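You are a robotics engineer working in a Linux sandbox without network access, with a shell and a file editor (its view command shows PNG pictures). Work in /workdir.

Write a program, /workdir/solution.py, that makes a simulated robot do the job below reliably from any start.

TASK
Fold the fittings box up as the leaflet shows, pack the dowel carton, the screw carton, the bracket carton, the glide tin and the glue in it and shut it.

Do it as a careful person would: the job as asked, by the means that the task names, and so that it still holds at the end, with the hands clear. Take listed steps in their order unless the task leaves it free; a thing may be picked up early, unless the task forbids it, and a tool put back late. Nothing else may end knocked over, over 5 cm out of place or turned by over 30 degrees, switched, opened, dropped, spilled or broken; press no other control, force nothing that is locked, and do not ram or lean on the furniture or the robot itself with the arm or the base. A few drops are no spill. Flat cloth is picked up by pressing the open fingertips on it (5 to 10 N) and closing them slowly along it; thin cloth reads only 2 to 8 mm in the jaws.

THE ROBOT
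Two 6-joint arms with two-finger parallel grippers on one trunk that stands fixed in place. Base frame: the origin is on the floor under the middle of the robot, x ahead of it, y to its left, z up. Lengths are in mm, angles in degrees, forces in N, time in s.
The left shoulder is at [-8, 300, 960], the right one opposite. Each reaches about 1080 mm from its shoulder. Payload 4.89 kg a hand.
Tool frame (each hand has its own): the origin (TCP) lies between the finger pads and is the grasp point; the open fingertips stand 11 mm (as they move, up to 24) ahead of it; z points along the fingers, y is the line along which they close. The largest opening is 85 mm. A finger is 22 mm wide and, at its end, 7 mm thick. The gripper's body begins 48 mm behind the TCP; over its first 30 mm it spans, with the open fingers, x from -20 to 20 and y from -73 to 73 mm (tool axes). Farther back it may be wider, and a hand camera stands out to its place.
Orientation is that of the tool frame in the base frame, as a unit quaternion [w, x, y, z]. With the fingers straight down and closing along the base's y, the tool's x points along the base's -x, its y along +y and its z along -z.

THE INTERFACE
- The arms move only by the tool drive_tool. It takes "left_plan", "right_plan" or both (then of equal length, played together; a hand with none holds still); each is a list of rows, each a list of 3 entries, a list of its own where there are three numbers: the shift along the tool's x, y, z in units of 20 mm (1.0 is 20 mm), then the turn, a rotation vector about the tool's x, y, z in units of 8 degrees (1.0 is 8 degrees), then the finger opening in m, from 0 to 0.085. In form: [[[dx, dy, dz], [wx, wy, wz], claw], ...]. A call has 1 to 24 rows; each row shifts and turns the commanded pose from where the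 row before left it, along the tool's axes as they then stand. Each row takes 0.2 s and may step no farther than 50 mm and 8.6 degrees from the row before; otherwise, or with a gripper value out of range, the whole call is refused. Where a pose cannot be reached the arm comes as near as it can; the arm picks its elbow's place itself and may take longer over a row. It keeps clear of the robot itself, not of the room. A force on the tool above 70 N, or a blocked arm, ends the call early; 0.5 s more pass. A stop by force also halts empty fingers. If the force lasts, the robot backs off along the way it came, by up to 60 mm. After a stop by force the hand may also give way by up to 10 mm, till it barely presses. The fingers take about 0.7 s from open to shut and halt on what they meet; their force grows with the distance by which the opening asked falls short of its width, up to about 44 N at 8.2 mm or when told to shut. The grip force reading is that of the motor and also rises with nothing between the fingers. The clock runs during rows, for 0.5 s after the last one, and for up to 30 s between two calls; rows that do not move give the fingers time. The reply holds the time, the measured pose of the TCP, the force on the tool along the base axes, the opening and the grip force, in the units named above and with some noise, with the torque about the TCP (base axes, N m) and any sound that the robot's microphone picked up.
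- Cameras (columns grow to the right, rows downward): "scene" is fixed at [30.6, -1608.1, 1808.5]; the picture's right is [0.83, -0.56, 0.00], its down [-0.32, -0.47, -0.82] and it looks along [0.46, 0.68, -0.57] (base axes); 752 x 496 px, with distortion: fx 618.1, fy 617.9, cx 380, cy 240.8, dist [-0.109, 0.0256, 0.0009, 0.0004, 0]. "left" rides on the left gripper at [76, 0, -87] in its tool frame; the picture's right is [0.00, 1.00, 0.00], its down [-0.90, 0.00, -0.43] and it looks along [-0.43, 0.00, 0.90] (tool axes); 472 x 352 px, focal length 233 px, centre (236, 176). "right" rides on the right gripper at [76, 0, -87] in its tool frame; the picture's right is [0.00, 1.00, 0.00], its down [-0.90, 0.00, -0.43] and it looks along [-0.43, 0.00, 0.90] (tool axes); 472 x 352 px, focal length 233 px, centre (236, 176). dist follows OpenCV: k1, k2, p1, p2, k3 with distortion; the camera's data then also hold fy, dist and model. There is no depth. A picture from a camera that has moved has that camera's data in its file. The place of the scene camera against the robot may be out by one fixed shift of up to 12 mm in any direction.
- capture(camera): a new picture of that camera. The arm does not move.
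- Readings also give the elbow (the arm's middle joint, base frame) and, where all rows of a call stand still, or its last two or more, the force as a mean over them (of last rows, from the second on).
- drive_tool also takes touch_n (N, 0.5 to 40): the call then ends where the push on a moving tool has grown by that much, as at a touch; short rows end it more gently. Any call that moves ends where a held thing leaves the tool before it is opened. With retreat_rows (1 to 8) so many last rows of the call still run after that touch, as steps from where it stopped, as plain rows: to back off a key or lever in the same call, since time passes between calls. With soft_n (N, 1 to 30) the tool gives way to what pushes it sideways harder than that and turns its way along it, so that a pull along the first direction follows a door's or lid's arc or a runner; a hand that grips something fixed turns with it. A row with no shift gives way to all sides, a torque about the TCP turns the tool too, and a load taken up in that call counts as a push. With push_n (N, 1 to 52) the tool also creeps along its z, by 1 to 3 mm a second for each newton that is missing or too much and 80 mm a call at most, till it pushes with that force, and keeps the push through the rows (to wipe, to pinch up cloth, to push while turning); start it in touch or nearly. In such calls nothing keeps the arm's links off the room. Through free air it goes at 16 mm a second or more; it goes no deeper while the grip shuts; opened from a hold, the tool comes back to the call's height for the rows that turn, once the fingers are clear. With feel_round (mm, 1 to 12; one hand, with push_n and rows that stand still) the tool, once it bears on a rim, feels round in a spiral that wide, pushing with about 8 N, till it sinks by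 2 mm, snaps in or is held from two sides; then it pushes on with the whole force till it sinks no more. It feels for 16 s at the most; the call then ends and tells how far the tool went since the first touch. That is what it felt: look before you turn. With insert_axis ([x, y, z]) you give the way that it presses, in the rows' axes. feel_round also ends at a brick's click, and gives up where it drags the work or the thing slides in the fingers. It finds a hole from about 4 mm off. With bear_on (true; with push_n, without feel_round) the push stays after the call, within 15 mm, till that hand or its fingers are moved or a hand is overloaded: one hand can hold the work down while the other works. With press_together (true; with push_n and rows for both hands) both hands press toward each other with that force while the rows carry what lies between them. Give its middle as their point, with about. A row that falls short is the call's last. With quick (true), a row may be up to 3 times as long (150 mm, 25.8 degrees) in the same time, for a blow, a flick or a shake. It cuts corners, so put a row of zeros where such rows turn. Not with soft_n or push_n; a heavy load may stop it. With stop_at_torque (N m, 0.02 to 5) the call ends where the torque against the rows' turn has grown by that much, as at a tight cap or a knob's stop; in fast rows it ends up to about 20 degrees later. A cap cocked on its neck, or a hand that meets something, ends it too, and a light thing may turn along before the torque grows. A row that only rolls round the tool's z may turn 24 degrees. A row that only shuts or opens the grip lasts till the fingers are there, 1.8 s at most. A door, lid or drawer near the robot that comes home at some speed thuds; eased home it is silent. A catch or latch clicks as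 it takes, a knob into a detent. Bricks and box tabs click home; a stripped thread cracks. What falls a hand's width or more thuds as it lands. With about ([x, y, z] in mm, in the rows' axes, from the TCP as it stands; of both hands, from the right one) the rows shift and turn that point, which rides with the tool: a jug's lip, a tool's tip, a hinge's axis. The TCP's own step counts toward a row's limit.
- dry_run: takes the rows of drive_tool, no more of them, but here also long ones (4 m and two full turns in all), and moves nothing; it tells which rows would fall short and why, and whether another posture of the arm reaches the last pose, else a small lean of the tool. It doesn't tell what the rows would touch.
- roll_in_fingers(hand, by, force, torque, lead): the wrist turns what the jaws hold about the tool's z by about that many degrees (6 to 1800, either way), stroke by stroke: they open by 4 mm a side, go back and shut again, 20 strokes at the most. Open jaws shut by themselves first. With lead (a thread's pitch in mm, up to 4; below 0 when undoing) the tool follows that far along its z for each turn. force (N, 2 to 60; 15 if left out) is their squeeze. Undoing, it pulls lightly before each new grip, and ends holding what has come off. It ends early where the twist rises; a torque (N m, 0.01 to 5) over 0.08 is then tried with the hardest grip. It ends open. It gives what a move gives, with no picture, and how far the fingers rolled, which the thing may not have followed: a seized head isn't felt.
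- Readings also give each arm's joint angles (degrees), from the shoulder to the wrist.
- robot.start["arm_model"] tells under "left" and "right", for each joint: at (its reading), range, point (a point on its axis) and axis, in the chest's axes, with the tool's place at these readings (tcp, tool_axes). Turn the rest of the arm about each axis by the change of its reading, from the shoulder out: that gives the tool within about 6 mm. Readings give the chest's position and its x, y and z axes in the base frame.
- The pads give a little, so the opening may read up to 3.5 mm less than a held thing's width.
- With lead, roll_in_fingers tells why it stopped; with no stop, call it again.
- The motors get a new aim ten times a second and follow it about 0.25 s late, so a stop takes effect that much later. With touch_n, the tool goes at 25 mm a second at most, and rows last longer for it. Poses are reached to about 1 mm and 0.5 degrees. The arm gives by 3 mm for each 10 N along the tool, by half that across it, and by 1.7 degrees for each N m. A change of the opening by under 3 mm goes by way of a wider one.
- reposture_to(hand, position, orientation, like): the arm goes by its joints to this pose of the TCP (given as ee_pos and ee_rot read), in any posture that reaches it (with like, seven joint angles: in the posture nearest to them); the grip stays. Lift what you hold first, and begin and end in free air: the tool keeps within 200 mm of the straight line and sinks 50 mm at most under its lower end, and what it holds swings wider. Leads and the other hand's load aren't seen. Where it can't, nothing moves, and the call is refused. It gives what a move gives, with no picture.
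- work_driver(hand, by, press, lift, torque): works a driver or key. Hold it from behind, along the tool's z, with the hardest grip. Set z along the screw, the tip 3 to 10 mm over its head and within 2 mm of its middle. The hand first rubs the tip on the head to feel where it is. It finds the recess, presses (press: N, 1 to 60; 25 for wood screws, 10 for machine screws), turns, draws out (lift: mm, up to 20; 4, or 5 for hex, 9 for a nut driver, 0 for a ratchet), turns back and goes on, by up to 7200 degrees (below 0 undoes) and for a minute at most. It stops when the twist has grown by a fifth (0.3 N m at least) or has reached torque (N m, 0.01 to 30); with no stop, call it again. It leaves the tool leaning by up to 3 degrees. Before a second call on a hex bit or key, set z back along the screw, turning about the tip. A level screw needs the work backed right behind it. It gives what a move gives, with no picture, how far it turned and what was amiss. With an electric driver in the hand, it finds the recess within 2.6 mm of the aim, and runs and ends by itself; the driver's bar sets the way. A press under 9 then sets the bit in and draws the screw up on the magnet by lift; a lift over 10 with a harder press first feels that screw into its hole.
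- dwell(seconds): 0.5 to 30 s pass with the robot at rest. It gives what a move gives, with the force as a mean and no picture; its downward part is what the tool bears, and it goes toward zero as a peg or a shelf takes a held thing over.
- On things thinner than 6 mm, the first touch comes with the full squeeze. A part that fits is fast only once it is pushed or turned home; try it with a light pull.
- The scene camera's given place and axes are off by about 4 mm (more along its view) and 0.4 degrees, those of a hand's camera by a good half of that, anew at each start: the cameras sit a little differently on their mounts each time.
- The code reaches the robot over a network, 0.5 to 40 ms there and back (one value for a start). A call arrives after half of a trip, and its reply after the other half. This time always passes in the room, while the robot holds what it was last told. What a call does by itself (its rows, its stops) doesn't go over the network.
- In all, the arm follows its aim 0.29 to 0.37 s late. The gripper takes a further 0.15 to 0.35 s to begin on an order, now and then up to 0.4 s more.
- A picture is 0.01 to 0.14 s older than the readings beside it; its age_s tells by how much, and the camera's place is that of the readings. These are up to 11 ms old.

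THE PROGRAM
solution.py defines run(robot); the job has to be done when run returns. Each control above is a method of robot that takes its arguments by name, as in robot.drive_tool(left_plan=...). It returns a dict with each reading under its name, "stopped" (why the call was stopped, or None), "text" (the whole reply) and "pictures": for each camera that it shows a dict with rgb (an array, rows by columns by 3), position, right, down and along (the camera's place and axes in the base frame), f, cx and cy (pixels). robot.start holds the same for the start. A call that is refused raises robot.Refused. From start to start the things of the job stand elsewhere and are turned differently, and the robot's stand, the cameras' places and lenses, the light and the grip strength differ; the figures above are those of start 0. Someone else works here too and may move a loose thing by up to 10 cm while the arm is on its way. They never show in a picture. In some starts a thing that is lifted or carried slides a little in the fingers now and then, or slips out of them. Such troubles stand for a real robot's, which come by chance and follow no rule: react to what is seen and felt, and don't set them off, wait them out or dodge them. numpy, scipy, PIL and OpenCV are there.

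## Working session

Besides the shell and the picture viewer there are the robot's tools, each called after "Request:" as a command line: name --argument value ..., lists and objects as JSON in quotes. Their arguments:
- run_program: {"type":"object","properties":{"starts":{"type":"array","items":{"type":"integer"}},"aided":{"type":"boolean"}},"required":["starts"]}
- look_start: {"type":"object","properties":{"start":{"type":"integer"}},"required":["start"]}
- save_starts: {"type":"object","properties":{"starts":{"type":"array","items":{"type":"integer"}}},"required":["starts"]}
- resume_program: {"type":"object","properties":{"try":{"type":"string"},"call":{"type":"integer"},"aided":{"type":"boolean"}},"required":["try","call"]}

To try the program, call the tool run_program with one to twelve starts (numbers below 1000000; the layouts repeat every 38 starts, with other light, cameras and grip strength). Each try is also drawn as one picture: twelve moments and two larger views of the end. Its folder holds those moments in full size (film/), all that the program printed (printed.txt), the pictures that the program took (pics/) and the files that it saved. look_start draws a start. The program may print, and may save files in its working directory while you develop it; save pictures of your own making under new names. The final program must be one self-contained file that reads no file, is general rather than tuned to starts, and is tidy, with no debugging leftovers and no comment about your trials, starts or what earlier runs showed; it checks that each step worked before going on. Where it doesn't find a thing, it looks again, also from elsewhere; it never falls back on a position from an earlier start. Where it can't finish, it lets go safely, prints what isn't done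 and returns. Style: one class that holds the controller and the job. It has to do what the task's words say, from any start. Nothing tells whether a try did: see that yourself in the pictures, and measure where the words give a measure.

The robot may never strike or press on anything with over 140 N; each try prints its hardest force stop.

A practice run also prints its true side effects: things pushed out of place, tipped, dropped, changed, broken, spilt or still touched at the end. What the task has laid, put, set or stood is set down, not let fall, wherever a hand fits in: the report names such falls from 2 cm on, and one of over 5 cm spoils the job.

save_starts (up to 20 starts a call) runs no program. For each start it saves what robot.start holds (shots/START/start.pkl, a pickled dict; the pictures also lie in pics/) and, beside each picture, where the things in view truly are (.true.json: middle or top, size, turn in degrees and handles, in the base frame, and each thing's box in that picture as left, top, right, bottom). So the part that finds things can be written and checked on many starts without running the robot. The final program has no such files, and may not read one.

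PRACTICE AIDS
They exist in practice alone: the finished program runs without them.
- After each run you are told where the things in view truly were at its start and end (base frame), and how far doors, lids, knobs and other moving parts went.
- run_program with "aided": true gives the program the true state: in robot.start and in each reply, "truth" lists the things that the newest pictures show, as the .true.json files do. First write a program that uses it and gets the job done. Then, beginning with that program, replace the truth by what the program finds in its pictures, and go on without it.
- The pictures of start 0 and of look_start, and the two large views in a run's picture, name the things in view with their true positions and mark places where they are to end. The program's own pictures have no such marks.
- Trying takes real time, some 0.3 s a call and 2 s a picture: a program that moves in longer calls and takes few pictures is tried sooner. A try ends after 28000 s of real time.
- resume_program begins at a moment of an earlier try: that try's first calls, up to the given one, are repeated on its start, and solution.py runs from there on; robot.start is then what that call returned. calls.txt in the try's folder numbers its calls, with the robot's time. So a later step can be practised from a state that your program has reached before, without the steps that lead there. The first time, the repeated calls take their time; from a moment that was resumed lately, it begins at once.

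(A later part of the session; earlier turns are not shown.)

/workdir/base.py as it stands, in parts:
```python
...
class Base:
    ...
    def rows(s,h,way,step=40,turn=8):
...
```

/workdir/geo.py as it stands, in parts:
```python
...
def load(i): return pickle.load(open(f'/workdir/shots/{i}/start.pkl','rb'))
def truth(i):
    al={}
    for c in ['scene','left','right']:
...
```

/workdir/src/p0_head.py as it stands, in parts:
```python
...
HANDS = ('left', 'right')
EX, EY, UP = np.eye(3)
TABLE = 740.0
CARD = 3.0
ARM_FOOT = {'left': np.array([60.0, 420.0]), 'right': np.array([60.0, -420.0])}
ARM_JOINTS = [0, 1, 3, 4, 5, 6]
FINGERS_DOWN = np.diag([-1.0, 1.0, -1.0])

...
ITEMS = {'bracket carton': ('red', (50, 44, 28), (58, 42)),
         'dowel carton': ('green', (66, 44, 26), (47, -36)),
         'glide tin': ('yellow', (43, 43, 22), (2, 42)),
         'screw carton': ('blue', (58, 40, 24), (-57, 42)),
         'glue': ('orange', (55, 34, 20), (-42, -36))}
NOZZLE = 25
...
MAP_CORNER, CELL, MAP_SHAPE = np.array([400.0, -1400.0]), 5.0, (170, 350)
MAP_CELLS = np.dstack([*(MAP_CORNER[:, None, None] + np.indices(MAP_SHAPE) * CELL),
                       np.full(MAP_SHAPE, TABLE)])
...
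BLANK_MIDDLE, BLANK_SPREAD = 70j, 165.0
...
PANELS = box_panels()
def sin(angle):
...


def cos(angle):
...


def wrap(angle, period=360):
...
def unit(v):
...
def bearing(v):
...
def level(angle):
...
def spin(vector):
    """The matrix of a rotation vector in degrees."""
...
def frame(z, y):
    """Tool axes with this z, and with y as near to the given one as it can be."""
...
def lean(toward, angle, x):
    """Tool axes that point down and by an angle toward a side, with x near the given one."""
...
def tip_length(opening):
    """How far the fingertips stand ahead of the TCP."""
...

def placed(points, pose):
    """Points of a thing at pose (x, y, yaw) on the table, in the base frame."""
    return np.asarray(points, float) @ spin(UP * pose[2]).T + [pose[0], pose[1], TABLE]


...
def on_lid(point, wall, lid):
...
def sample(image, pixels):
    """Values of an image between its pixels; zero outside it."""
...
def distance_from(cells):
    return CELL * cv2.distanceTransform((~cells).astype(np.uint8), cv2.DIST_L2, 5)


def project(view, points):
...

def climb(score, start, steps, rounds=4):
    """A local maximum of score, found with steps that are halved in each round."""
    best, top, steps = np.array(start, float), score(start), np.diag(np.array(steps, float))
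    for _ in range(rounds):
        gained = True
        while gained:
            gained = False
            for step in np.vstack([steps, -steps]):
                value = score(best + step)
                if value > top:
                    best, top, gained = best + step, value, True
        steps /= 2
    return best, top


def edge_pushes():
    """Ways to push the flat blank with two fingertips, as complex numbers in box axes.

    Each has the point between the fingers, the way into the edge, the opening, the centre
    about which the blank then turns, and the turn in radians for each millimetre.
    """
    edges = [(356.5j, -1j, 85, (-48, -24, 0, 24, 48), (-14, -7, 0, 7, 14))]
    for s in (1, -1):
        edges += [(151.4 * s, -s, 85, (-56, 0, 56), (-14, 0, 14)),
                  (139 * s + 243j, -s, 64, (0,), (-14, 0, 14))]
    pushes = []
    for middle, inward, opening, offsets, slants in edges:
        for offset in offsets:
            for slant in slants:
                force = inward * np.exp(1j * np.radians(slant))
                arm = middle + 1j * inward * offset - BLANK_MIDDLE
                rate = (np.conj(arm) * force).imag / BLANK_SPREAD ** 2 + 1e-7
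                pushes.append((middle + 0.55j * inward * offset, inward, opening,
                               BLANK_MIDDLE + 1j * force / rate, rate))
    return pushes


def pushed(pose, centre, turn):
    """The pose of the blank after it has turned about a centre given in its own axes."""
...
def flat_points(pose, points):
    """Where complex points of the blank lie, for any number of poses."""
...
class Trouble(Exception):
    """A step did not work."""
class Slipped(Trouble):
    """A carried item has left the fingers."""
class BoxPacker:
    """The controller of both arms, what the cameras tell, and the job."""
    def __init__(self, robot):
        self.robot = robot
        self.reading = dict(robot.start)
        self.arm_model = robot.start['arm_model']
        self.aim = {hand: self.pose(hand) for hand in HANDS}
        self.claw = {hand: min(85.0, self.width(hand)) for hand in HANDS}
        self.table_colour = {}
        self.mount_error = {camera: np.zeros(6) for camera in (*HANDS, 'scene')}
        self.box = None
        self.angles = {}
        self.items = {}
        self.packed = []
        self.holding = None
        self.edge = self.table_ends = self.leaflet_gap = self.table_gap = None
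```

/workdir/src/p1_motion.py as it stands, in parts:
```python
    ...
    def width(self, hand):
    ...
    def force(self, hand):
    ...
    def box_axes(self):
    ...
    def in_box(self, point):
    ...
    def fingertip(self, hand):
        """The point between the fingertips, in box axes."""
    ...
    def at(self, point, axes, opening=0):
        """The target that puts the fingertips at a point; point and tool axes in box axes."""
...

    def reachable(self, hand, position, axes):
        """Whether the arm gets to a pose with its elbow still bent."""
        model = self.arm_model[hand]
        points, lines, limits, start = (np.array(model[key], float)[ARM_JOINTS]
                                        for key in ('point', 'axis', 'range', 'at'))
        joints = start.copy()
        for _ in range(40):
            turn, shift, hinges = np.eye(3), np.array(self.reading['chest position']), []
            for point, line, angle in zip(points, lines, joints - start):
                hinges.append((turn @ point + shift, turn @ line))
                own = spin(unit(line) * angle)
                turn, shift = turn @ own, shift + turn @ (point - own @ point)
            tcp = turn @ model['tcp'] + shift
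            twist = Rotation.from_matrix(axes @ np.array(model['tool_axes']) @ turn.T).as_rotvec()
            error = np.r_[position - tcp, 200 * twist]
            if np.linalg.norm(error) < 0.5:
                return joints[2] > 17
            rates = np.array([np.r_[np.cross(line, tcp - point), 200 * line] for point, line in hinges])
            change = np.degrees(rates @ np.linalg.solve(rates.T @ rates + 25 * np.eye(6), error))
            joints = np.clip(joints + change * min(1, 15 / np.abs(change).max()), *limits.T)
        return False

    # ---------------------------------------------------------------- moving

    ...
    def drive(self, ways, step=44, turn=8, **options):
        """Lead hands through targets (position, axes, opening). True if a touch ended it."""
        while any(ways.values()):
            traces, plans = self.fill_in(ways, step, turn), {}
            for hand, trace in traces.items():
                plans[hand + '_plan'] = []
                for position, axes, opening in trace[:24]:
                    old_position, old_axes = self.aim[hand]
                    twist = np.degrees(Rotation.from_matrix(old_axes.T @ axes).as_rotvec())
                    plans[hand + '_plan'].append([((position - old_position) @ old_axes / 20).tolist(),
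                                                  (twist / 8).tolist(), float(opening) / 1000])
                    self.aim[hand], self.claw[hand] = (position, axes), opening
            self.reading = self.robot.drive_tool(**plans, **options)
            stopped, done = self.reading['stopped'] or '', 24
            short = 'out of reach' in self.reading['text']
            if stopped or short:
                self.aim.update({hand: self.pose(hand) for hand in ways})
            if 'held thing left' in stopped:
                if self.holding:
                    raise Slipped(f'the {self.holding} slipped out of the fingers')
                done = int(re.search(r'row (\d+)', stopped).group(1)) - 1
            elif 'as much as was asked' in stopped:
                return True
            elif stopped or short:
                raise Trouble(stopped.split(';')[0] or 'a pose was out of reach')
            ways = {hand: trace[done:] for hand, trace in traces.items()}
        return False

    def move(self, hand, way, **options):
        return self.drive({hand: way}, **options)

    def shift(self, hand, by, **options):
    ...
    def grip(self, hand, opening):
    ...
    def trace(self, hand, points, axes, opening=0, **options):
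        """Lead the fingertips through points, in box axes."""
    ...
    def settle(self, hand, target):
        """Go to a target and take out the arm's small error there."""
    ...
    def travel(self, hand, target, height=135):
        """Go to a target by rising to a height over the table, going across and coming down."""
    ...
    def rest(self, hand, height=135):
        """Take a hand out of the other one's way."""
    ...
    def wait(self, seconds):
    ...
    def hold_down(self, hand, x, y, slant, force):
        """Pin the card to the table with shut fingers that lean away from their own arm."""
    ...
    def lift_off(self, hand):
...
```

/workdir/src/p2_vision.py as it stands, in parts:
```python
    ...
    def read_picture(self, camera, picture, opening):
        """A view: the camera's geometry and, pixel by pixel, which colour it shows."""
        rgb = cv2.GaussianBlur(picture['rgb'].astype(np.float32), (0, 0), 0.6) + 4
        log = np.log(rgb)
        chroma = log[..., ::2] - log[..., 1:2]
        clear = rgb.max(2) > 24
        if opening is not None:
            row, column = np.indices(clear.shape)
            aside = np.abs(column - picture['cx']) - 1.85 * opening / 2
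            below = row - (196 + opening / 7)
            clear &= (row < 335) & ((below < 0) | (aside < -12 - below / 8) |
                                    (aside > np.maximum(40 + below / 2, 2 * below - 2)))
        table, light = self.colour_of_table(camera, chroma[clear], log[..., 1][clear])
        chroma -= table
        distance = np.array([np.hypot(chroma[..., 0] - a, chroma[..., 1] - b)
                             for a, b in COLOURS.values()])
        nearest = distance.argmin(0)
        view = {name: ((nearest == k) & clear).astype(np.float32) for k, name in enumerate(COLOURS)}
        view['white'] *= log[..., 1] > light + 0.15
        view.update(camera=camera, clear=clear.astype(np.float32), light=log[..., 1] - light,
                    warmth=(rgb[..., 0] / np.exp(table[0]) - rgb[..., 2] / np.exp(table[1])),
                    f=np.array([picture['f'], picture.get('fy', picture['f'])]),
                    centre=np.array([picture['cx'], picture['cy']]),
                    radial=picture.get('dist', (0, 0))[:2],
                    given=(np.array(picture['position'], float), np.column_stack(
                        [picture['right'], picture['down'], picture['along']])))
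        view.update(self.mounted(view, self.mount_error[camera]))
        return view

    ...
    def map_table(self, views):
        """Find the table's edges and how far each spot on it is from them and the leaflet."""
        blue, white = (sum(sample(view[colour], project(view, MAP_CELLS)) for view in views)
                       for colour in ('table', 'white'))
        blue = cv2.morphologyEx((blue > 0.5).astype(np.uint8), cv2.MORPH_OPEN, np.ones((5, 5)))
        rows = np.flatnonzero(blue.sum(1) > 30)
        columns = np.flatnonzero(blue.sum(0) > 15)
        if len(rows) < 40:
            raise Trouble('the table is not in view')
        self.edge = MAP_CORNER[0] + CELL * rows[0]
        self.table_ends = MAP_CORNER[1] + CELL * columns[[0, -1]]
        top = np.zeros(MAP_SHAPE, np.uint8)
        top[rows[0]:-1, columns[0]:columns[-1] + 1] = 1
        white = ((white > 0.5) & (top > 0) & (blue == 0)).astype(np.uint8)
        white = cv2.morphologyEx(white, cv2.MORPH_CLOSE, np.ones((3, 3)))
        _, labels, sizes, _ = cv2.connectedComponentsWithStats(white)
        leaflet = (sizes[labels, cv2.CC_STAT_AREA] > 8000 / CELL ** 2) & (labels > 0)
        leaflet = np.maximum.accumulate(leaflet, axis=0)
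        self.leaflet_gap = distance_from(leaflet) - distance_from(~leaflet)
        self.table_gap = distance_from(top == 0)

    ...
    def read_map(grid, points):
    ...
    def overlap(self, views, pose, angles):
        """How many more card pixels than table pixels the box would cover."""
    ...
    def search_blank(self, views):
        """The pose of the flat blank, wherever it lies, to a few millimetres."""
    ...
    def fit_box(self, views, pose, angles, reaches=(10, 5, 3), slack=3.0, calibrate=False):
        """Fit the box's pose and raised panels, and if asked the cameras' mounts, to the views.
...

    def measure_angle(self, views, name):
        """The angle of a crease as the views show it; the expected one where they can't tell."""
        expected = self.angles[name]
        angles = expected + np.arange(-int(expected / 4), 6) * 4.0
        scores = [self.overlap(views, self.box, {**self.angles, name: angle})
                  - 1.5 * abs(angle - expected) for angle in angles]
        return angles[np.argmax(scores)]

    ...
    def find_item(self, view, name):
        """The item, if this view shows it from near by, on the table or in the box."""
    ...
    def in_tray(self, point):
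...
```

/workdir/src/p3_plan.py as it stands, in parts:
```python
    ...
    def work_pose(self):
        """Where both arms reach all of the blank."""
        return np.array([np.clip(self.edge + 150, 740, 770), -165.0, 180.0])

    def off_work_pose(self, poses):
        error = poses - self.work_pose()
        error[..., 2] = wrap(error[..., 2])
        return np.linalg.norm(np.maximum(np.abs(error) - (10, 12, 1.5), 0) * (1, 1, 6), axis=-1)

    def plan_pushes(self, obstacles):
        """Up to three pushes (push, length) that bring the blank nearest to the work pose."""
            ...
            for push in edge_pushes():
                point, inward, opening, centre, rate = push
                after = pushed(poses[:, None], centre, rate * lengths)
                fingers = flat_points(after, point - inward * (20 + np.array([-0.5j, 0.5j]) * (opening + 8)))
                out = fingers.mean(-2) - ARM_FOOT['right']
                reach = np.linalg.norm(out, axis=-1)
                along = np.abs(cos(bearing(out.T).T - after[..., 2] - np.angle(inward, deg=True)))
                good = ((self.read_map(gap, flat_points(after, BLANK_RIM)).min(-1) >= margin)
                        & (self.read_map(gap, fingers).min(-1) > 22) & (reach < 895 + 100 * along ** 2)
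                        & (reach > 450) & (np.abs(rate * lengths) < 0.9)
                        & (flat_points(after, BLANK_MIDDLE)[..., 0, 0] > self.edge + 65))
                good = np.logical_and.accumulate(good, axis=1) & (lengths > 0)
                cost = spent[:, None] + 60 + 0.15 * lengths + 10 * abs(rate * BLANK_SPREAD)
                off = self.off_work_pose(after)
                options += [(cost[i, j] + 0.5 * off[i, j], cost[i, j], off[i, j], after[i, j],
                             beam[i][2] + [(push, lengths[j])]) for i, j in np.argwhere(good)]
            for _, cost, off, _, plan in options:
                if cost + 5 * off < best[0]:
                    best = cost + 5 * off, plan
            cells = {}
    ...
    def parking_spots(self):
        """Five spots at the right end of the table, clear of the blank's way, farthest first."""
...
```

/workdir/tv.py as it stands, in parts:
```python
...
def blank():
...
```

```bash
cd /workdir/src; python3 - <<'E'
s=open('p1_motion.py').read()
a=s.index("    def reachable(self"); b=s.index("    # ---------------------------------------------------------------- moving")
s=s[:a]+s[b:]
s=s.replace('''                if self.holding:
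                    raise Slipped(f'the {self.holding} slipped out of the fingers')
''','''                self.check_hold()
''')
s=s.replace('''    def move(self, hand''','''    def check_hold(self):
        """Make sure that a carried item is still between the fingers."""
        if self.holding is not None:
            self.wait(1)
            if abs(self.width('right') - self.holding) > 6:
                self.holding = None
                raise Slipped('it slipped out of the fingers')

    def move(self, hand''',1)
s+='''
    def skim(self, hand, target):
        """Bring fingertips from a target 5 mm over the table to just clear of it."""
        self.settle(hand, target)
        touched = self.shift(hand, -6.5 * UP, touch_n=2)
        sunk = target[0][2] - self.pose(hand)[0][2]
        if touched and sunk < 2.7:
            raise Trouble('the fingers came down on the card instead of beside it')
        self.shift(hand, UP * (0.2 if touched else sunk - 4.3))
'''
open('p1_motion.py','w').write(s)
s=open('p0_head.py').read()
s=s.replace("ARM_JOINTS = [0, 1, 3, 4, 5, 6]\n","").replace("        self.arm_model = robot.start['arm_model']\n","")
s=s.replace('''def placed(''','''def spare_reach(hand, position, pointing):
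    """How much farther out the arm could hold a tool that points this way."""
    out = position[:2] - ARM_FOOT[hand]
    return (913 + 250 * pointing[:2] @ unit(out) - 130 * (1 + pointing[2])
            - (position[2] - TABLE) ** 2 / 1830 - np.linalg.norm(out))


def pitched(heading, pitch):
    """Tool axes with the camera behind, seen along a heading, and the fingers leaning ahead."""
    return lean(level(heading), pitch, -level(heading))


def placed(''',1)
s=s.replace('''    edges = [(356.5j, -1j, 85, (-48, -24, 0, 24, 48), (-14, -7, 0, 7, 14))]
''','''    edges = [(356.5j, -1j, 85, (-48, -24, 0, 24, 48), (-14, -7, 0, 7, 14)),
             (52 + 356.5j, -1j, 40, (0,), (-14, -7))]
''')
s=s.replace("return CELL * cv2.distanceTransform((~cells).astype(np.uint8), cv2.DIST_L2, 5)","return CELL * np.minimum(cv2.distanceTransform((~cells).astype(np.uint8), cv2.DIST_L2, 5), 200)")
s=s.replace('''def climb(''','''def longest_run(flags):
    """The first and last index of the longest unbroken row of true flags."""
    steps = np.flatnonzero(np.diff(np.r_[0, flags, 0])).reshape(-1, 2)
    return max(steps, key=np.ptp, default=np.array([0, 1])) - (0, 1)


def climb(''')
open('p0_head.py','w').write(s)
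s=open('p2_vision.py').read()
s=s.replace('''        rows = np.flatnonzero(blue.sum(1) > 30)
        columns = np.flatnonzero(blue.sum(0) > 15)
        if len(rows) < 40:
''','''        rows, columns = longest_run(blue.sum(1) > 25), longest_run((blue | (card > 0.5)).sum(0) > 25)
        if np.ptp(rows) < 60 or np.ptp(columns) < 180:
''')
s=s.replace('''        blue, white = (sum(sample(view[colour], project(view, MAP_CELLS)) for view in views)
                       for colour in ('table', 'white'))''','''        blue, card, white = (sum(sample(view[colour], project(view, MAP_CELLS)) for view in views)
                             for colour in ('table', 'card', 'white'))''')
s=s.replace("        rows, columns = longest_run(blue.sum(1) > 25), longest_run((blue | (card > 0.5)).sum(0) > 25)\n","        rows = longest_run(blue.sum(1) > 25)\n        columns = longest_run((blue | (card > 0.5))[rows[0]:rows[0] + 60].sum(0) > 30)\n")
s=s.replace("MAP_CORNER[1] + CELL * columns[[0, -1]]","MAP_CORNER[1] + CELL * columns")
s=s.replace('''        white = ((white > 0.5) & (top > 0) & (blue == 0)).astype(np.uint8)
''','''        white = ((white > 0.5) & (top > 0) & (blue == 0)
                 & (MAP_CELLS[..., 0] > self.edge + 300)).astype(np.uint8)
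''')
s=s.replace('''    def measure_angle(self''','''    def locate(self, views, slack=3.0):
        """Bring the box's pose up to date, wherever near by it has got to."""
        def score(pose):
            return (self.overlap(views, pose, self.angles)
                    - 12 * np.linalg.norm((pose - self.box) * (1, 1, 3)))

        rough, _ = climb(score, self.box, (32, 32, 10), 3)
        pose, _, agreeing = self.fit_box(views, rough, self.angles, slack=slack)
        if agreeing < 20:
            return False
        self.box = pose
        return True

    def inspect(self, hand, x, y, height=300, slack=3.0):
        """Look down on a point of the box and locate it; again from another side if need be."""
        heading, views = -90 if hand == 'left' else 90, []
        for turn, more in ((0, 0), (-heading, 40)):
            position = placed((x, y, height + more), self.box)
            axes = pitched(heading + turn, 0)
            position[:2] -= unit(position[:2] - ARM_FOOT[hand]) * max(
                0, 10 - spare_reach(hand, position, axes[:, 2]))
            self.travel(hand, (position, axes, 0), height + more)
            views.append(self.look(hand))
            if self.locate(views, slack):
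                return views
        raise Trouble('the box is not to be seen')

    def calibrate(self):
        """Learn how both hand cameras sit on their mounts from views of the flat blank."""
        views = []
        for hand, y, headings in (('right', 70, (90, 0, -90)), ('left', -20, (0, 90, -90))):
            for heading in headings:
                spot = placed((45 - 45 * (heading == 0), y, 210), self.box)
                self.travel(hand, (spot, pitched(heading, 0), 0))
                views.append(self.look(hand))
            if hand == 'right':
                self.rest(hand)
        self.locate(views)
        self.box, _, agreeing = self.fit_box(views, self.box, {}, calibrate=True)
        if agreeing < 200:
            raise Trouble('the blank is not to be seen')

    def measure_angle(self''')
open('p2_vision.py','w').write(s)
s=open('p3_plan.py').read()
s=s.replace("np.clip(self.edge + 150, 740, 770)","np.clip(self.edge + 150, 740, 758)").replace("(10, 12, 1.5), 0) * (1, 1, 6)","(8, 10, 1.5), 0) * (2, 1, 6)")
s=s.replace("(reach < 895 + 100 * along ** 2)","(reach < 900 + 95 * along ** 1.3)")
s=s.replace("& (reach > 450) & (np.abs(rate * lengths) < 0.9)","& (reach > 450) & (np.abs(rate * lengths) < 0.9) & (lengths < 2.5 * opening * (1 + (opening > 80)))")
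s=s.replace("cost = spent[:, None] + 60 + 0.15 * lengths + 10 * abs(rate * BLANK_SPREAD)","cost = (spent[:, None] + 145 - opening + 0.15 * lengths + 10 * abs(rate * BLANK_SPREAD)\n                        + 30 * (fingers[:, :1, :, 0].min(-1) < self.edge + 10))")
s+='''
    def push_blank(self, push, length):
        """Slide the blank along an arc with two fingertips against its edge."""
        point, inward, opening, centre, rate = push
        poses = pushed(self.box, centre, rate * np.linspace(0, length, int(length / 12) + 2))
        spots, behind = (flat_points(poses, point - inward * back)[:, 0] for back in (0, 9))
        headings = poses[:, 2] + np.angle(inward, deg=True)
        out = bearing(spots[0] - ARM_FOOT['right'])
        headings += out + wrap(headings[0] - out, 180) - headings[0]
        pushing = np.sign(level(headings[0])[:2] @ (spots[0] - behind[0]))

        def target(spot, heading, height):
            axes = pitched(heading, pitch)
            corner = np.r_[spot, TABLE + height] - pushing * level(heading) * 11 * cos(pitch)
            return corner + UP * 11 * sin(pitch) - axes[:, 2] * tip_length(opening), axes, opening

        for pitch in range(0, 33, 4):
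            way = [target(spot, heading, 0.5) for spot, heading in zip(spots, headings)]
            start = target(behind[0], headings[0], 5)
            if min(spare_reach('right', p, axes[:, 2]) for p, axes, _ in [start] + way) > 4:
                break
        self.travel('right', (start[0] + 35 * UP, *start[1:]))
        self.skim('right', start)
        height = self.pose('right')[0][2]
        for first in range(0, len(way), 5):
            self.aim['right'] = (np.r_[self.aim['right'][0][:2], self.pose('right')[0][2]], self.aim['right'][1])
            if self.move('right', [(np.r_[p[:2], height], axes) for p, axes, _ in way[first:first + 5]], touch_n=9):
                break
            self.box = poses[min(first + 4, len(way) - 1)]
        self.shift('right', -pushing * level(bearing(-self.aim['right'][1][:, 0])) * 4 + 3 * UP)
        self.shift('right', 60 * UP)

    def bring_blank(self):
        for _ in range(9):
            self.inspect('right', 30, 90, 340)
            if self.off_work_pose(self.box) < 15:
                return
            plan = self.plan_pushes([item['pose'] for item in self.items.values()])
            if not plan:
                break
            try:
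                self.push_blank(*plan[0])
            except Trouble:
                self.shift('right', 60 * UP)
        raise Trouble('the blank could not be brought within reach of both hands')
'''
open('p3_plan.py','w').write(s)
E
cat > p4_items.py <<'E'

    # ---------------------------------------------------------------- finding the fittings

    def overview(self, y):
        heading = (y + 450) / 28
        self.travel('right', (np.array([650, y, 1100.0]), pitched(heading, 10), 0), 300)
        return self.look('right')

    def peer(self, spot):
        """A near view of a spot on the table."""
        out = spot[:2] - ARM_FOOT['right']
        axes = pitched(bearing(out), np.clip((np.linalg.norm(out) - 875) / 5, 0, 32))
        if self.angles and spot[1] > self.box[1] - 260 and spot[0] < self.box[0] + 120:
            axes = pitched(90, 0)
        position = np.r_[spot[:2], TABLE + 15] - axes[:, 2] * 125
        position[:2] -= unit(out) * max(0, 5 - spare_reach('right', position, axes[:, 2]))
        self.travel('right', (position, axes, 85), 120)
        return self.look('right')

    def hunt(self, names, views):
        """Look closely at each patch of colour in the views till these items are found."""
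        visited = []
        for colours in ([ITEMS[name][0] for name in names], ['white']):
            for spot in [spot for view in views for spot in self.spots(view, colours)]:
                missing = [name for name in names if name not in self.items]
                known = visited + [item['pose'] for item in self.items.values()]
                if (not missing or np.linalg.norm(spot[:2] - ARM_FOOT['right']) > 1120
                        or any(np.linalg.norm(spot[:2] - other[:2]) < 42 for other in known)):
                    continue
                visited.append(spot)
                view = self.peer(spot)
                for name in missing:
                    self.note_item(view, name)
        return all(name in self.items for name in names)

    def note_item(self, view, name):
        item = self.find_item(view, name)
        if item:
            self.items[name] = item
        return bool(item)

    def search(self, names):
        """Look for items all over the table, from several places."""
        for y in (-850, -500, -150, -680, -320):
            if self.hunt(names, [self.overview(y)]):
                return
        raise Trouble('not found: ' + ', '.join(name for name in names if name not in self.items))

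    def survey(self):
        """Find the table, the leaflet, the blank and the five items."""
        self.rest('left')
        views = [self.overview(y) for y in (-850, -500, -150)]
        for more in ((), (-980, -680, -320, 0)):
            views += [self.overview(y) for y in more]
            try:
                self.map_table(views)
            except Trouble:
                continue
            self.box = self.search_blank(views)
            if self.box is not None and self.locate(views):
                break
        else:
            raise Trouble('the flat box was not found on the table')
        if not self.hunt(list(ITEMS), views[::-1]):
            self.search([name for name in ITEMS if name not in self.items])

    # ---------------------------------------------------------------- moving the fittings

    def footprint(self, name):
        """The middle, the way of the long side and the half sizes of what an item covers."""
        item, nozzle = self.items[name], NOZZLE * (name == 'glue')
        way = level(item['pose'][2])[:2]
        return item['pose'][:2] + way * nozzle / 2, way, np.array(item['size'][:2]) / 2 + (nozzle / 2, 0)

    def clearance(self, points, but):
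        """How far each point on the table is from the nearest item but one."""
        gaps = [np.full(len(points), 500.0)]
        for name in self.items.keys() - {but}:
            middle, way, half = self.footprint(name)
            offset = (np.asarray(points)[:, :2] - middle) @ np.array([way, (-way[1], way[0])]).T
            gaps.append(np.linalg.norm(np.maximum(np.abs(offset) - half, 0), axis=1))
        return np.min(gaps, 0)

    def choose_grasp(self, name, least_pitch):
        """The grasp that is within reach, leaves the fingers most room and leans least."""
        item = self.items[name]
        (length, width, _), centre = item['size'], item['pose'][:2]
        out = bearing(centre - ARM_FOOT['right'])
        if length == width:
            ways = [(turn, 0, width, 0) for turn in range(0, 180, 15)]
        else:
            ways = [(0, skew, width, 1.5 * abs(skew)) for skew in (0, 12, -12, 24, -24)]
            ways += [(90, 0, length, 45)] * ('carton' in name)
        grasps = []
        for turn, skew, span, cost in ways:
            heading = out + wrap(item['pose'][2] + turn + skew - out, 180)
            if self.in_tray(centre) and self.angles:
                heading = self.box[2] + wrap(heading - self.box[2], 180)
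            ahead, aside = level(heading), level(heading + 90)
            for pitch in range(least_pitch, 39, 2):
                axes = pitched(heading, pitch)
                back = 8 * (pitch > 24 and length != width)
                tip = np.r_[centre, TABLE + item['floor'] + 6 + 11 * sin(pitch)] + ahead * (9 * sin(pitch) - back)
                position = tip - axes[:, 2] * tip_length(span)
                if spare_reach('right', position, axes[:, 2]) > 3:
                    break
            else:
                continue
            for play in (26, 16, 10):
                opening = min(85, span + play + 0.4 * abs(skew))
                fingers = np.array([tip + ahead * x + aside * s * (opening / 2 + y) for s in (1, -1)
                                    for x in (11, 0, -11 - 25 * sin(pitch)) for y in (2, 12)])
                room = min(self.clearance(fingers, name).min(), self.read_map(self.leaflet_gap, fingers).min())
                if pitch > 22:
                    room = min(room, self.clearance([position - ahead * 110], name)[0] - 30)
                grasps.append({'cost': cost + pitch + (26 - play) + 12 * max(0, 5 - room) + abs(heading - out) / 30,
                               'position': position, 'axes': axes, 'opening': opening, 'span': span,
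                               'heading': heading, 'pitch': pitch, 'across': span == width and not skew})
        if not grasps:
            raise Trouble(f'the {name} is out of reach')
        return min(grasps, key=lambda grasp: grasp['cost'])

    def pick(self, name, least_pitch):
        """Find an item, look again from just above it and grip it. Gives the grasp."""
        for _ in range(5):
            last = self.items.pop(name, None)
            if not (last and self.note_item(self.peer(last['pose']), name)):
                self.search([name])
            grasp = self.choose_grasp(name, least_pitch)
            above = 70 if self.angles and self.in_tray(grasp['position']) else 42
            self.travel('right', (grasp['position'] - grasp['axes'][:, 2] * above, grasp['axes'], 85), 80)
            before = self.items[name]['pose']
            self.note_item(self.look('right'), name)
            if np.linalg.norm((self.items[name]['pose'] - before)[:2]) > 12:
                continue
            again = self.choose_grasp(name, least_pitch)
            if abs(again['heading'] - grasp['heading']) < 40:
                grasp = again
            position, axes = grasp['position'], grasp['axes']
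            self.move('right', [(position - axes[:, 2] * (above - 8), axes, grasp['opening'])] * 3)
            if not self.move('right', [(position,)], touch_n=6):
                self.grip('right', 0)
                if abs(self.width('right') - grasp['span']) < 4.5:
                    self.holding = self.width('right')
                    return grasp
                self.grip('right', grasp['opening'])
            self.shift('right', -axes[:, 2] * above)
        raise Trouble(f'the {name} could not be picked up')

    def held_at(self, name, grasp, spot, heading, height):
        """The target that holds the gripped item over a spot, its underside at a height."""
        item, turn = self.items[name], spin(UP * (heading - grasp['heading']))
        offset = grasp['position'] - np.r_[self.footprint(name)[0], TABLE + item['floor']]
        return np.r_[spot[:2], TABLE + height] + turn @ offset, turn @ grasp['axes']

    def low_way(self, name, grasp, goal, heading):
        """Targets that take a gripped item to over a goal, as low as the other items allow."""
        start, routes = self.footprint(name)[0], []
        corners = [np.array([self.edge + x, start[1] + part * (goal[1] - start[1])])
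                   for x in (60, 125, 190, 255) for part in (0, 0.3, 0.6, 1)]
        for corner in [(start + goal) / 2] + corners:
            legs = [np.linspace(a, b, int(np.linalg.norm(b - a) / 40) + 2)[1:] for a, b in ((start, corner), (corner, goal))]
            points = np.vstack([start, *legs])
            crowded = np.convolve(self.clearance(points, name) < 42, np.ones(3), 'same') > 0
            turns = grasp['heading'] + (heading - grasp['heading']) * np.linspace(0, 1, len(points))
            way = [self.held_at(name, grasp, point, turn, 38 if high else 14)
                   for point, turn, high in zip(points, turns, crowded)]
            cost = (len(points) + 3 * crowded.sum()
                    + np.maximum(80 - self.read_map(self.leaflet_gap, points), 0).sum()
                    + 10 * sum(max(0, 1 - spare_reach('right', p, axes[:, 2])) for p, axes in way))
            routes.append((cost, way))
        return min(routes, key=lambda route: route[0])[1]

    def carry(self, name, way):
        """Move a gripped item; if it slips, note where to look for it."""
        start = self.aim['right'][0]
        try:
            self.move('right', way)
        except Slipped:
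            here = self.pose('right')[0]
            self.items[name]['pose'] = here + (start - here) * min(1, 70 / np.linalg.norm(start - here + 1e-6))
            self.shift('right', 60 * UP)
            raise

    def set_down(self, grasp, target):
        """Lower the item till it is borne, and let go. False, still holding, if borne too high."""
        self.move('right', [(target[0] - 5 * UP, target[1])], touch_n=3)
        if self.pose('right')[0][2] > target[0][2] + 13:
            return False
        self.holding = None
        self.move('right', [(self.aim['right'][0] + 0.5 * UP, None, min(85, grasp['span'] + 12))] * 3)
        return True

    def put(self, name, grasp, spot, heading):
        """Take a gripped item to a spot on the table and leave it there."""
        self.carry(name, self.low_way(name, grasp, spot, heading))
        target = self.held_at(name, grasp, spot, heading, 0)
        if not self.set_down(grasp, target):
            raise Trouble(f'there is no room to set the {name} down')
        self.shift('right', -target[1][:, 2] * 45)
        item, turned = self.items[name], heading - grasp['heading']
        item['pose'] = np.r_[spot + spin(UP * turned)[:2, :2] @ (item['pose'][:2] - self.footprint(name)[0]),
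                             item['pose'][2] + turned]
        item['floor'] = 0.0

    def free_spot(self, name, near):
        """A spot within easy reach where an item can be set down to be gripped anew."""
        cells = MAP_CELLS[::2, ::2, :2].reshape(-1, 2)
        good = ((np.linalg.norm(cells - ARM_FOOT['right'], axis=1) < 870) & (self.clearance(cells, name) > 62)
                & (self.read_map(self.table_gap, cells) > 55) & (self.read_map(self.leaflet_gap, cells) > 90))
        if self.angles:
            good &= cells[:, 1] < self.box[1] - 230
        if not good.any():
            raise Trouble(f'there is no room to set the {name} down')
        return cells[good][np.linalg.norm(cells[good] - near[:2], axis=1).argmin()]

    def fetch(self, name, least_pitch, deliver):
        """Grip an item across its width and deliver it; pick it up again if it slips."""
        for _ in range(12):
            try:
                grasp = self.pick(name, least_pitch)
                if grasp['pitch'] > max(20, least_pitch) or not grasp['across']:
                    spot = self.free_spot(name, grasp['position'])
                    self.put(name, grasp, spot, bearing(spot - ARM_FOOT['right']))
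                elif deliver(grasp):
                    return
            except Slipped:
                print(f'The {name} slipped; picking it up again.')
        raise Trouble(f'the {name} could not be moved')

    def clear_table(self):
        """Put the items aside, since they lie where the box has to be folded."""
        waiting = set(ITEMS)
        for spot in self.parking_spots():
            name = min(waiting, key=lambda name: self.choose_grasp(name, 0)['cost']
                       + np.linalg.norm(self.items[name]['pose'][:2] - spot) / 20)
            out = spot - ARM_FOOT['right']

            def deliver(grasp):
                self.put(name, grasp, spot, bearing(out))
                return True

            self.fetch(name, int(np.clip((np.linalg.norm(out) - 895) / 4, 0, 24)), deliver)
            waiting.remove(name)

    def pack_item(self, name):
        """Carry an item low up to the box, over the wall and down into its place."""
        def deliver(grasp):
            x, y = ITEMS[name][2]
            heading = self.box[2]
            before, beside, over, place = (
                self.held_at(name, grasp, placed((px, y, 0), self.box), heading, height)
                for px, height in ((-205, 14), (-165, 64), (x, 62), (x, CARD)))
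            way = [] if self.in_tray(grasp['position']) else (
                self.low_way(name, grasp, placed((-205, y, 0), self.box)[:2], heading) + [beside])
            self.carry(name, (way or [(np.r_[grasp['position'][:2], over[0][2]],)])
                       + [over, (place[0] + 32 * UP,)])
            if not self.set_down(grasp, place):
                self.carry(name, [over, beside, before])
                self.items[name]['pose'][:2] = placed((-205, y, 0), self.box)[:2]
                self.set_down(grasp, (before[0] - 14 * UP, before[1]))
                self.shift('right', 45 * UP)
                self.inspect('right', -20, -10)
                return False
            self.shift('right', 70 * UP)
            self.items[name]['pose'] = np.r_[placed((x, y, 0), self.box)[:2], heading]
            return self.note_item(self.peer(self.items[name]['pose']), name) and self.lies_well(name)

        self.fetch(name, 0, deliver)
        self.packed.append(name)

    def lies_well(self, name):
        """Whether an item lies in the box, clear of where the wings and the flap go."""
        middle, way, half = self.footprint(name)
        corners = [self.in_box(np.r_[middle + a * half[0] * way + b * half[1] * np.array([-way[1], way[0]]), 0])
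                   for a in (1, -1) for b in (1, -1)]
        if name == 'glide tin':
            corners = [self.in_box(np.r_[middle, 0]) + s * half[0] * np.array([1, 1, 0]) for s in (1, -1)]
        low, high = np.min(corners, 0), np.max(corners, 0)
        return low[0] > -94 and high[0] < 94 and low[1] > -70 and high[1] < 84

    def pack(self):
        for name in sorted(ITEMS, key=lambda name: -self.items[name]['pose'][1]):
            self.pack_item(name)
E
cat > p5_fold.py <<'E'

    # ---------------------------------------------------------------- folding

    def meet_edge(self, hand, outward, force):
        """Press the fingers on an edge. Gives where they met it and how much farther they aim."""
        inward = -self.box_axes() @ outward
        met = self.shift(hand, 14 * inward, touch_n=4)
        point, extra = self.fingertip(hand), 0.0
        for _ in range(4):
            push = -self.force(hand) @ inward
            if not met or push > force - 3:
                break
            step = min(3.5, (force - push) / 3.6)
            self.shift(hand, step * inward)
            extra += step
        return point, extra

    def raise_panel(self, name, first, second, depth, axes, bend, dwell):
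        """Lift a flat panel by its edge, get beneath it and bend it past where it is to stay.

        First and second are two points on its crease, one for each of the two strokes.
        """
        hand, half = 'right', 11
        axis = PANELS[name][2]
        out, first, second = np.array([-axis[1], axis[0], 0.0]), np.r_[first, 0.0], np.r_[second, 0.0]
        low = 7.5 * abs(axes[2, 1]) + half * abs(axes[2, 0])
        beside = out * (depth + half + 6)
        self.travel(hand, self.at(first + beside + 40 * UP, axes), 125)
        for _ in range(3):
            self.skim(hand, self.at(first + beside + (5 + low) * UP, axes))
            point, extra = self.meet_edge(hand, out, 13)
            radius, floor = (point - first) @ out - half - extra, point[2]
            if self.angles.get(name, 0) > 20:
                break
            self.trace(hand, [first + out * (half + radius * cos(a)) + UP * (floor + radius * sin(a))
                              for a in range(4, 33, 4)], axes, step=6)
            lifted = self.force(hand) @ self.box_axes() @ out > 4
            self.trace(hand, [first + beside + 14 * UP], axes, step=15)
            if lifted:
                break
        self.trace(hand, [second + beside + (floor + 2) * UP], axes, step=15)
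        point, extra = self.meet_edge(hand, out, 9)
        second += out * np.clip((point - second) @ out - half - depth * cos(7), -2.5, 2.5)
        sweep = []
        for a in np.r_[14:bend:8, bend]:
            if a <= 90:
                reach = depth * cos(a) + 1.5 * sin(a) - extra * (1 - a / 90)
                height = max(point[2], min(point[2] + depth * (sin(a) - sin(7)),
                                           floor + depth * sin(a) - 5 - 4 * a / 90))
            else:
                reach = (depth - 9) * cos(a) + 1.5 * sin(a)
                height = floor + 1.5 + (depth - 9) * sin(a) - 1.5 * cos(a)
            sweep.append(second + out * (reach + half) + UP * height)
        self.trace(hand, sweep + sweep[-1:] * 2, axes, step=9)
        if dwell:
            self.wait(dwell)
        self.trace(hand, sweep[:4:-1][2::2] + [second + out * (depth + 5) + 100 * UP], axes, step=15)

    def outward_lean(self, hand, x, y):
        """Upright tool axes, in box axes, or leaning outward if the point is far off."""
        out = placed((x, y, 0), self.box)[:2] - ARM_FOOT[hand]
        return lean(unit(np.r_[out, 0]) @ self.box_axes(),
                    np.clip((np.linalg.norm(out) - 885) / 4.2, 0, 24), EX)

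    def bend_ear(self, hand, name, axes, side, start, bend, dwell=0):
        """Swing an ear inward with the side of the shut fingers."""
        s, end = name[1], EY if name[0] == 'back ear' else -EY
        up_side, inward = np.array([s * cos(side), 0, sin(side)]), np.array([-s * sin(side), 0, cos(side)])
        root, sweep = np.array([101.5 * s, 0, 1.5]) + 88.2 * end + 26 * up_side, []
        for a in np.r_[start:bend:12, bend]:
            along = end * cos(a) + inward * sin(a)
            behind = unit((end * sin(a) - inward * cos(a)) * (1, 1, 0))
            point = root + 38 * along + behind * (1.5 + np.abs(behind @ axes[:, :2]) @ (11, 7.5))
            sweep.append(np.r_[point[:2], 20 + max(0, 38 * along[2])])
        self.travel(hand, self.at(np.r_[sweep[0][:2], 75], axes), 105)
        self.trace(hand, sweep[:1], axes)
        self.trace(hand, sweep + sweep[-1:] * (2 + 5 * dwell), axes, step=10)
        back = sweep[::-1][1:7]
        self.trace(hand, back + [np.r_[back[-1][:2], 85]], axes, step=15)

    def fold_panels(self, what, rests, holder, hold, work, look):
        """Fold panels while the other hand holds the box, till each is seen to stay up."""
        todo = list(rests)
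        for _ in range(3):
            self.hold_down(holder, *hold)
            for name in todo:
                try:
                    work(name)
                except Trouble:
                    self.shift('right' if holder == 'left' else 'left', 70 * UP)
            self.lift_off(holder)
            self.angles.update(rests)
            views = look()
            self.angles.update({name: self.measure_angle(views, name) for name in rests})
            todo = [name for name in rests if self.angles[name] < rests[name] - 22]
            if not todo:
                self.angles.update(rests)
                return
        raise Trouble(f'the {what} would not stay up')

    def make_way(self, hand, y):
        """Wait above the table beyond an end of the box."""
        self.travel(hand, (placed((20, y, 170), self.box), FINGERS_DOWN, 0))

    def look_at_tray(self, hand):
        self.make_way(*(('right', 330) if hand == 'left' else ('left', -330)))
        return self.inspect(hand, 0, 0, 320)

    def fold_sides(self):
        def work(name):
            x = 101.5 * name[1]
            self.raise_panel(name, (x, -20), (x, 25), 50, self.outward_lean('right', 1.7 * x, 0), 142, 8)

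        self.fold_panels('sides', {('side', -1): 81, ('side', 1): 81}, 'left', (0, -55, 12, 45), work,
                         lambda: self.look_at_tray('left'))

    def fold_back_ears(self):
        self.fold_panels('back ears', {('back ear', 1): 74, ('back ear', -1): 74}, 'left', (0, -55, 12, 25),
                         lambda name: self.bend_ear('right', name, lean(EY, 0, EX), 84, -20, 145),
                         lambda: self.look_at_tray('right'))

    def fold_front_ears(self):
        def work(name):
            self.bend_ear('left', name, self.outward_lean('left', 130 * name[1], -125), 80, -20, 145)

        self.angles.update({('side', s): 77 for s in (1, -1)})
        self.fold_panels('front ears', {('front ear', -1): 75, ('front ear', 1): 75}, 'right',
                         (0, 35, 22, 25), work, lambda: self.look_at_tray('left'))

    def at_hem(self, y, z, slant=0, opening=0):
        """The left hand's target with the tip of its outer finger at a point before the box."""
        return self.at((0, y + opening / 2 * cos(slant), z + opening / 2 * sin(slant)),
                       lean(EY, slant, EX), opening)

    def raise_front_wall(self):
        """Lift the inner wall's edge, grip it and swing the front wall up. False if not gripped."""
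        hand, hem = 'left', self.at_hem

        def swung(angle, opening=0):
            bent = 65 + 0.36 * angle
            return self.at((0, -91.5 - 50 * cos(angle) - 38 * cos(bent), 1.5 + 47.5 * sin(angle) + 38 * sin(bent)),
                           lean(EY, 90 - bent, EX), opening)

        self.travel(hand, hem(-204, 40, 7, 60), 110)
        self.skim(hand, hem(-204, 5, 7, 60))
        self.shift(hand, 14 * self.box_axes()[:, 1], touch_n=5)
        _, edge, floor = self.fingertip(hand) - (0, 30 * cos(7), 30 * sin(7))
        radius = -149 - edge
        self.shift(hand, 4 * self.box_axes()[:, 1])
        self.move(hand, [hem(-145 - radius * cos(a), floor + radius * sin(a), 7, 60) for a in range(0, 57, 4)], step=5)
        self.move(hand, [hem(-203, 28, 7, 60), hem(-203, 3, 7, 60)], step=10)
        self.move(hand, [hem(-145 - 51 * cos(a) - 1.5 * sin(a), max(3, 51 * sin(a) - 14), 7, 60)
                         for a in range(16, 66, 6)], step=6)
        self.move(hand, [hem(-163, 35, 15, 40), hem(-162, 35, 25, 20)] + [swung(0)] * 4)
        if not 1.2 < self.width(hand) < 6:
            self.move(hand, [swung(0, 40)] * 3 + [hem(-215, 45, 7, 60)])
            return False
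        self.move(hand, [swung(angle) for angle in range(0, 92, 7)])
        self.move(hand, [swung(91, 30)] * 3 + [self.at((0, -125, z), lean(EY, 0, EX), 30) for z in (90, 115)])
        return True

    def lock_front_wall(self):
        """Roll the inner wall over the ears and squeeze its tabs home. True if it is locked."""
        hand, hem = 'left', self.at_hem
        for s in (-1, 1):
            outside, pressing = (130 * s, -70, 32), (114 * s, -70, 32)
            axes = self.outward_lean(hand, *outside[:2])
            self.travel(hand, self.at(outside, axes), 135)
            self.trace(hand, [pressing] * 9 + [outside], axes)
        self.travel(hand, hem(-195, 62, 30), 135)
        for stroke in ([(-140, 64, 30), (-100, 66, 20), (-80, 70, 10), (-58, 72), (-58, 59)],
                       [(-68, 59, 0, 10), (-78, 59, 0, 20), (-88, 59, 0, 30), (-100, 59, 0, 42)]):
            self.move(hand, [hem(*point) for point in stroke + stroke[-1:] * 2], step=8)
        for y, z, opening in ((-98, 48, 42), (-94, 40, 40), (-94, 30, 38), (-94, 22, 34), (-94, 18, 28),
                              (-94, 18, 20), (-94, 8, 24), (-93, 6, 16), (-92, 6, 10), (-90, 6, 5), (-88, 6, 0)):
            self.move(hand, [hem(y, z, 0, opening)] * 3, step=8)
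            if self.force(hand)[2] > 30:
                break
        locked = 6 < self.width(hand) < 11.5
        opening = max(30, self.claw[hand] + 4)
        self.move(hand, [hem(-88 - opening / 2, z + 2, 0, opening)] * 3 + [hem(-88 - opening / 2, 100, 0, opening)])
        return locked

    def fold_front(self):
        raised = False
        for _ in range(4):
            self.hold_down('right', 0, 35, 22, 45)
            raised = raised or self.raise_front_wall()
            locked = raised and self.lock_front_wall()
            self.lift_off('right')
            if locked:
                self.angles.update({'front wall': 90, 'wall top': 81, 'inner wall': 98})
                self.angles.update({(part, s): 89.5 for part in ('side', 'front ear') for s in (1, -1)})
            elif raised:
                self.angles.update({'front wall': 50, 'wall top': 35, 'inner wall': 25})
            views = self.look_at_tray('left')
            if locked and self.measure_angle(views, 'front wall') > 80:
                return
        raise Trouble('the front wall would not lock')

    def slide_tray(self, pose):
        """Take the box by its front wall and slide it to a pose."""
        upright = lean(EY, 0, EX)
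        self.travel('left', self.at((0, -88, 62), upright, 30), 125)
        self.move('left', [self.at((0, -88, 22), upright, 30)], touch_n=8)
        self.grip('left', 0)
        gripped = 6 < self.width('left') < 12
        if gripped:
            self.box = np.array(pose, float)
            self.move('left', [self.at((0, -88, 22), upright)], step=10, turn=5)
        self.grip('left', 30)
        self.shift('left', 90 * UP)
        return gripped

    def place_tray(self, pose, look):
        for _ in range(3):
            self.slide_tray(pose)
            look()
            if np.linalg.norm((self.box - pose)[:2]) < 12 and abs(wrap(self.box[2] - pose[2])) < 4:
                return
        raise Trouble('the box could not be slid to where it is needed')

    def crease_lid(self):
        """Bend the flap well past upright and the wings less far, so that they stay springy."""
        def look():
            self.make_way('left', -200)
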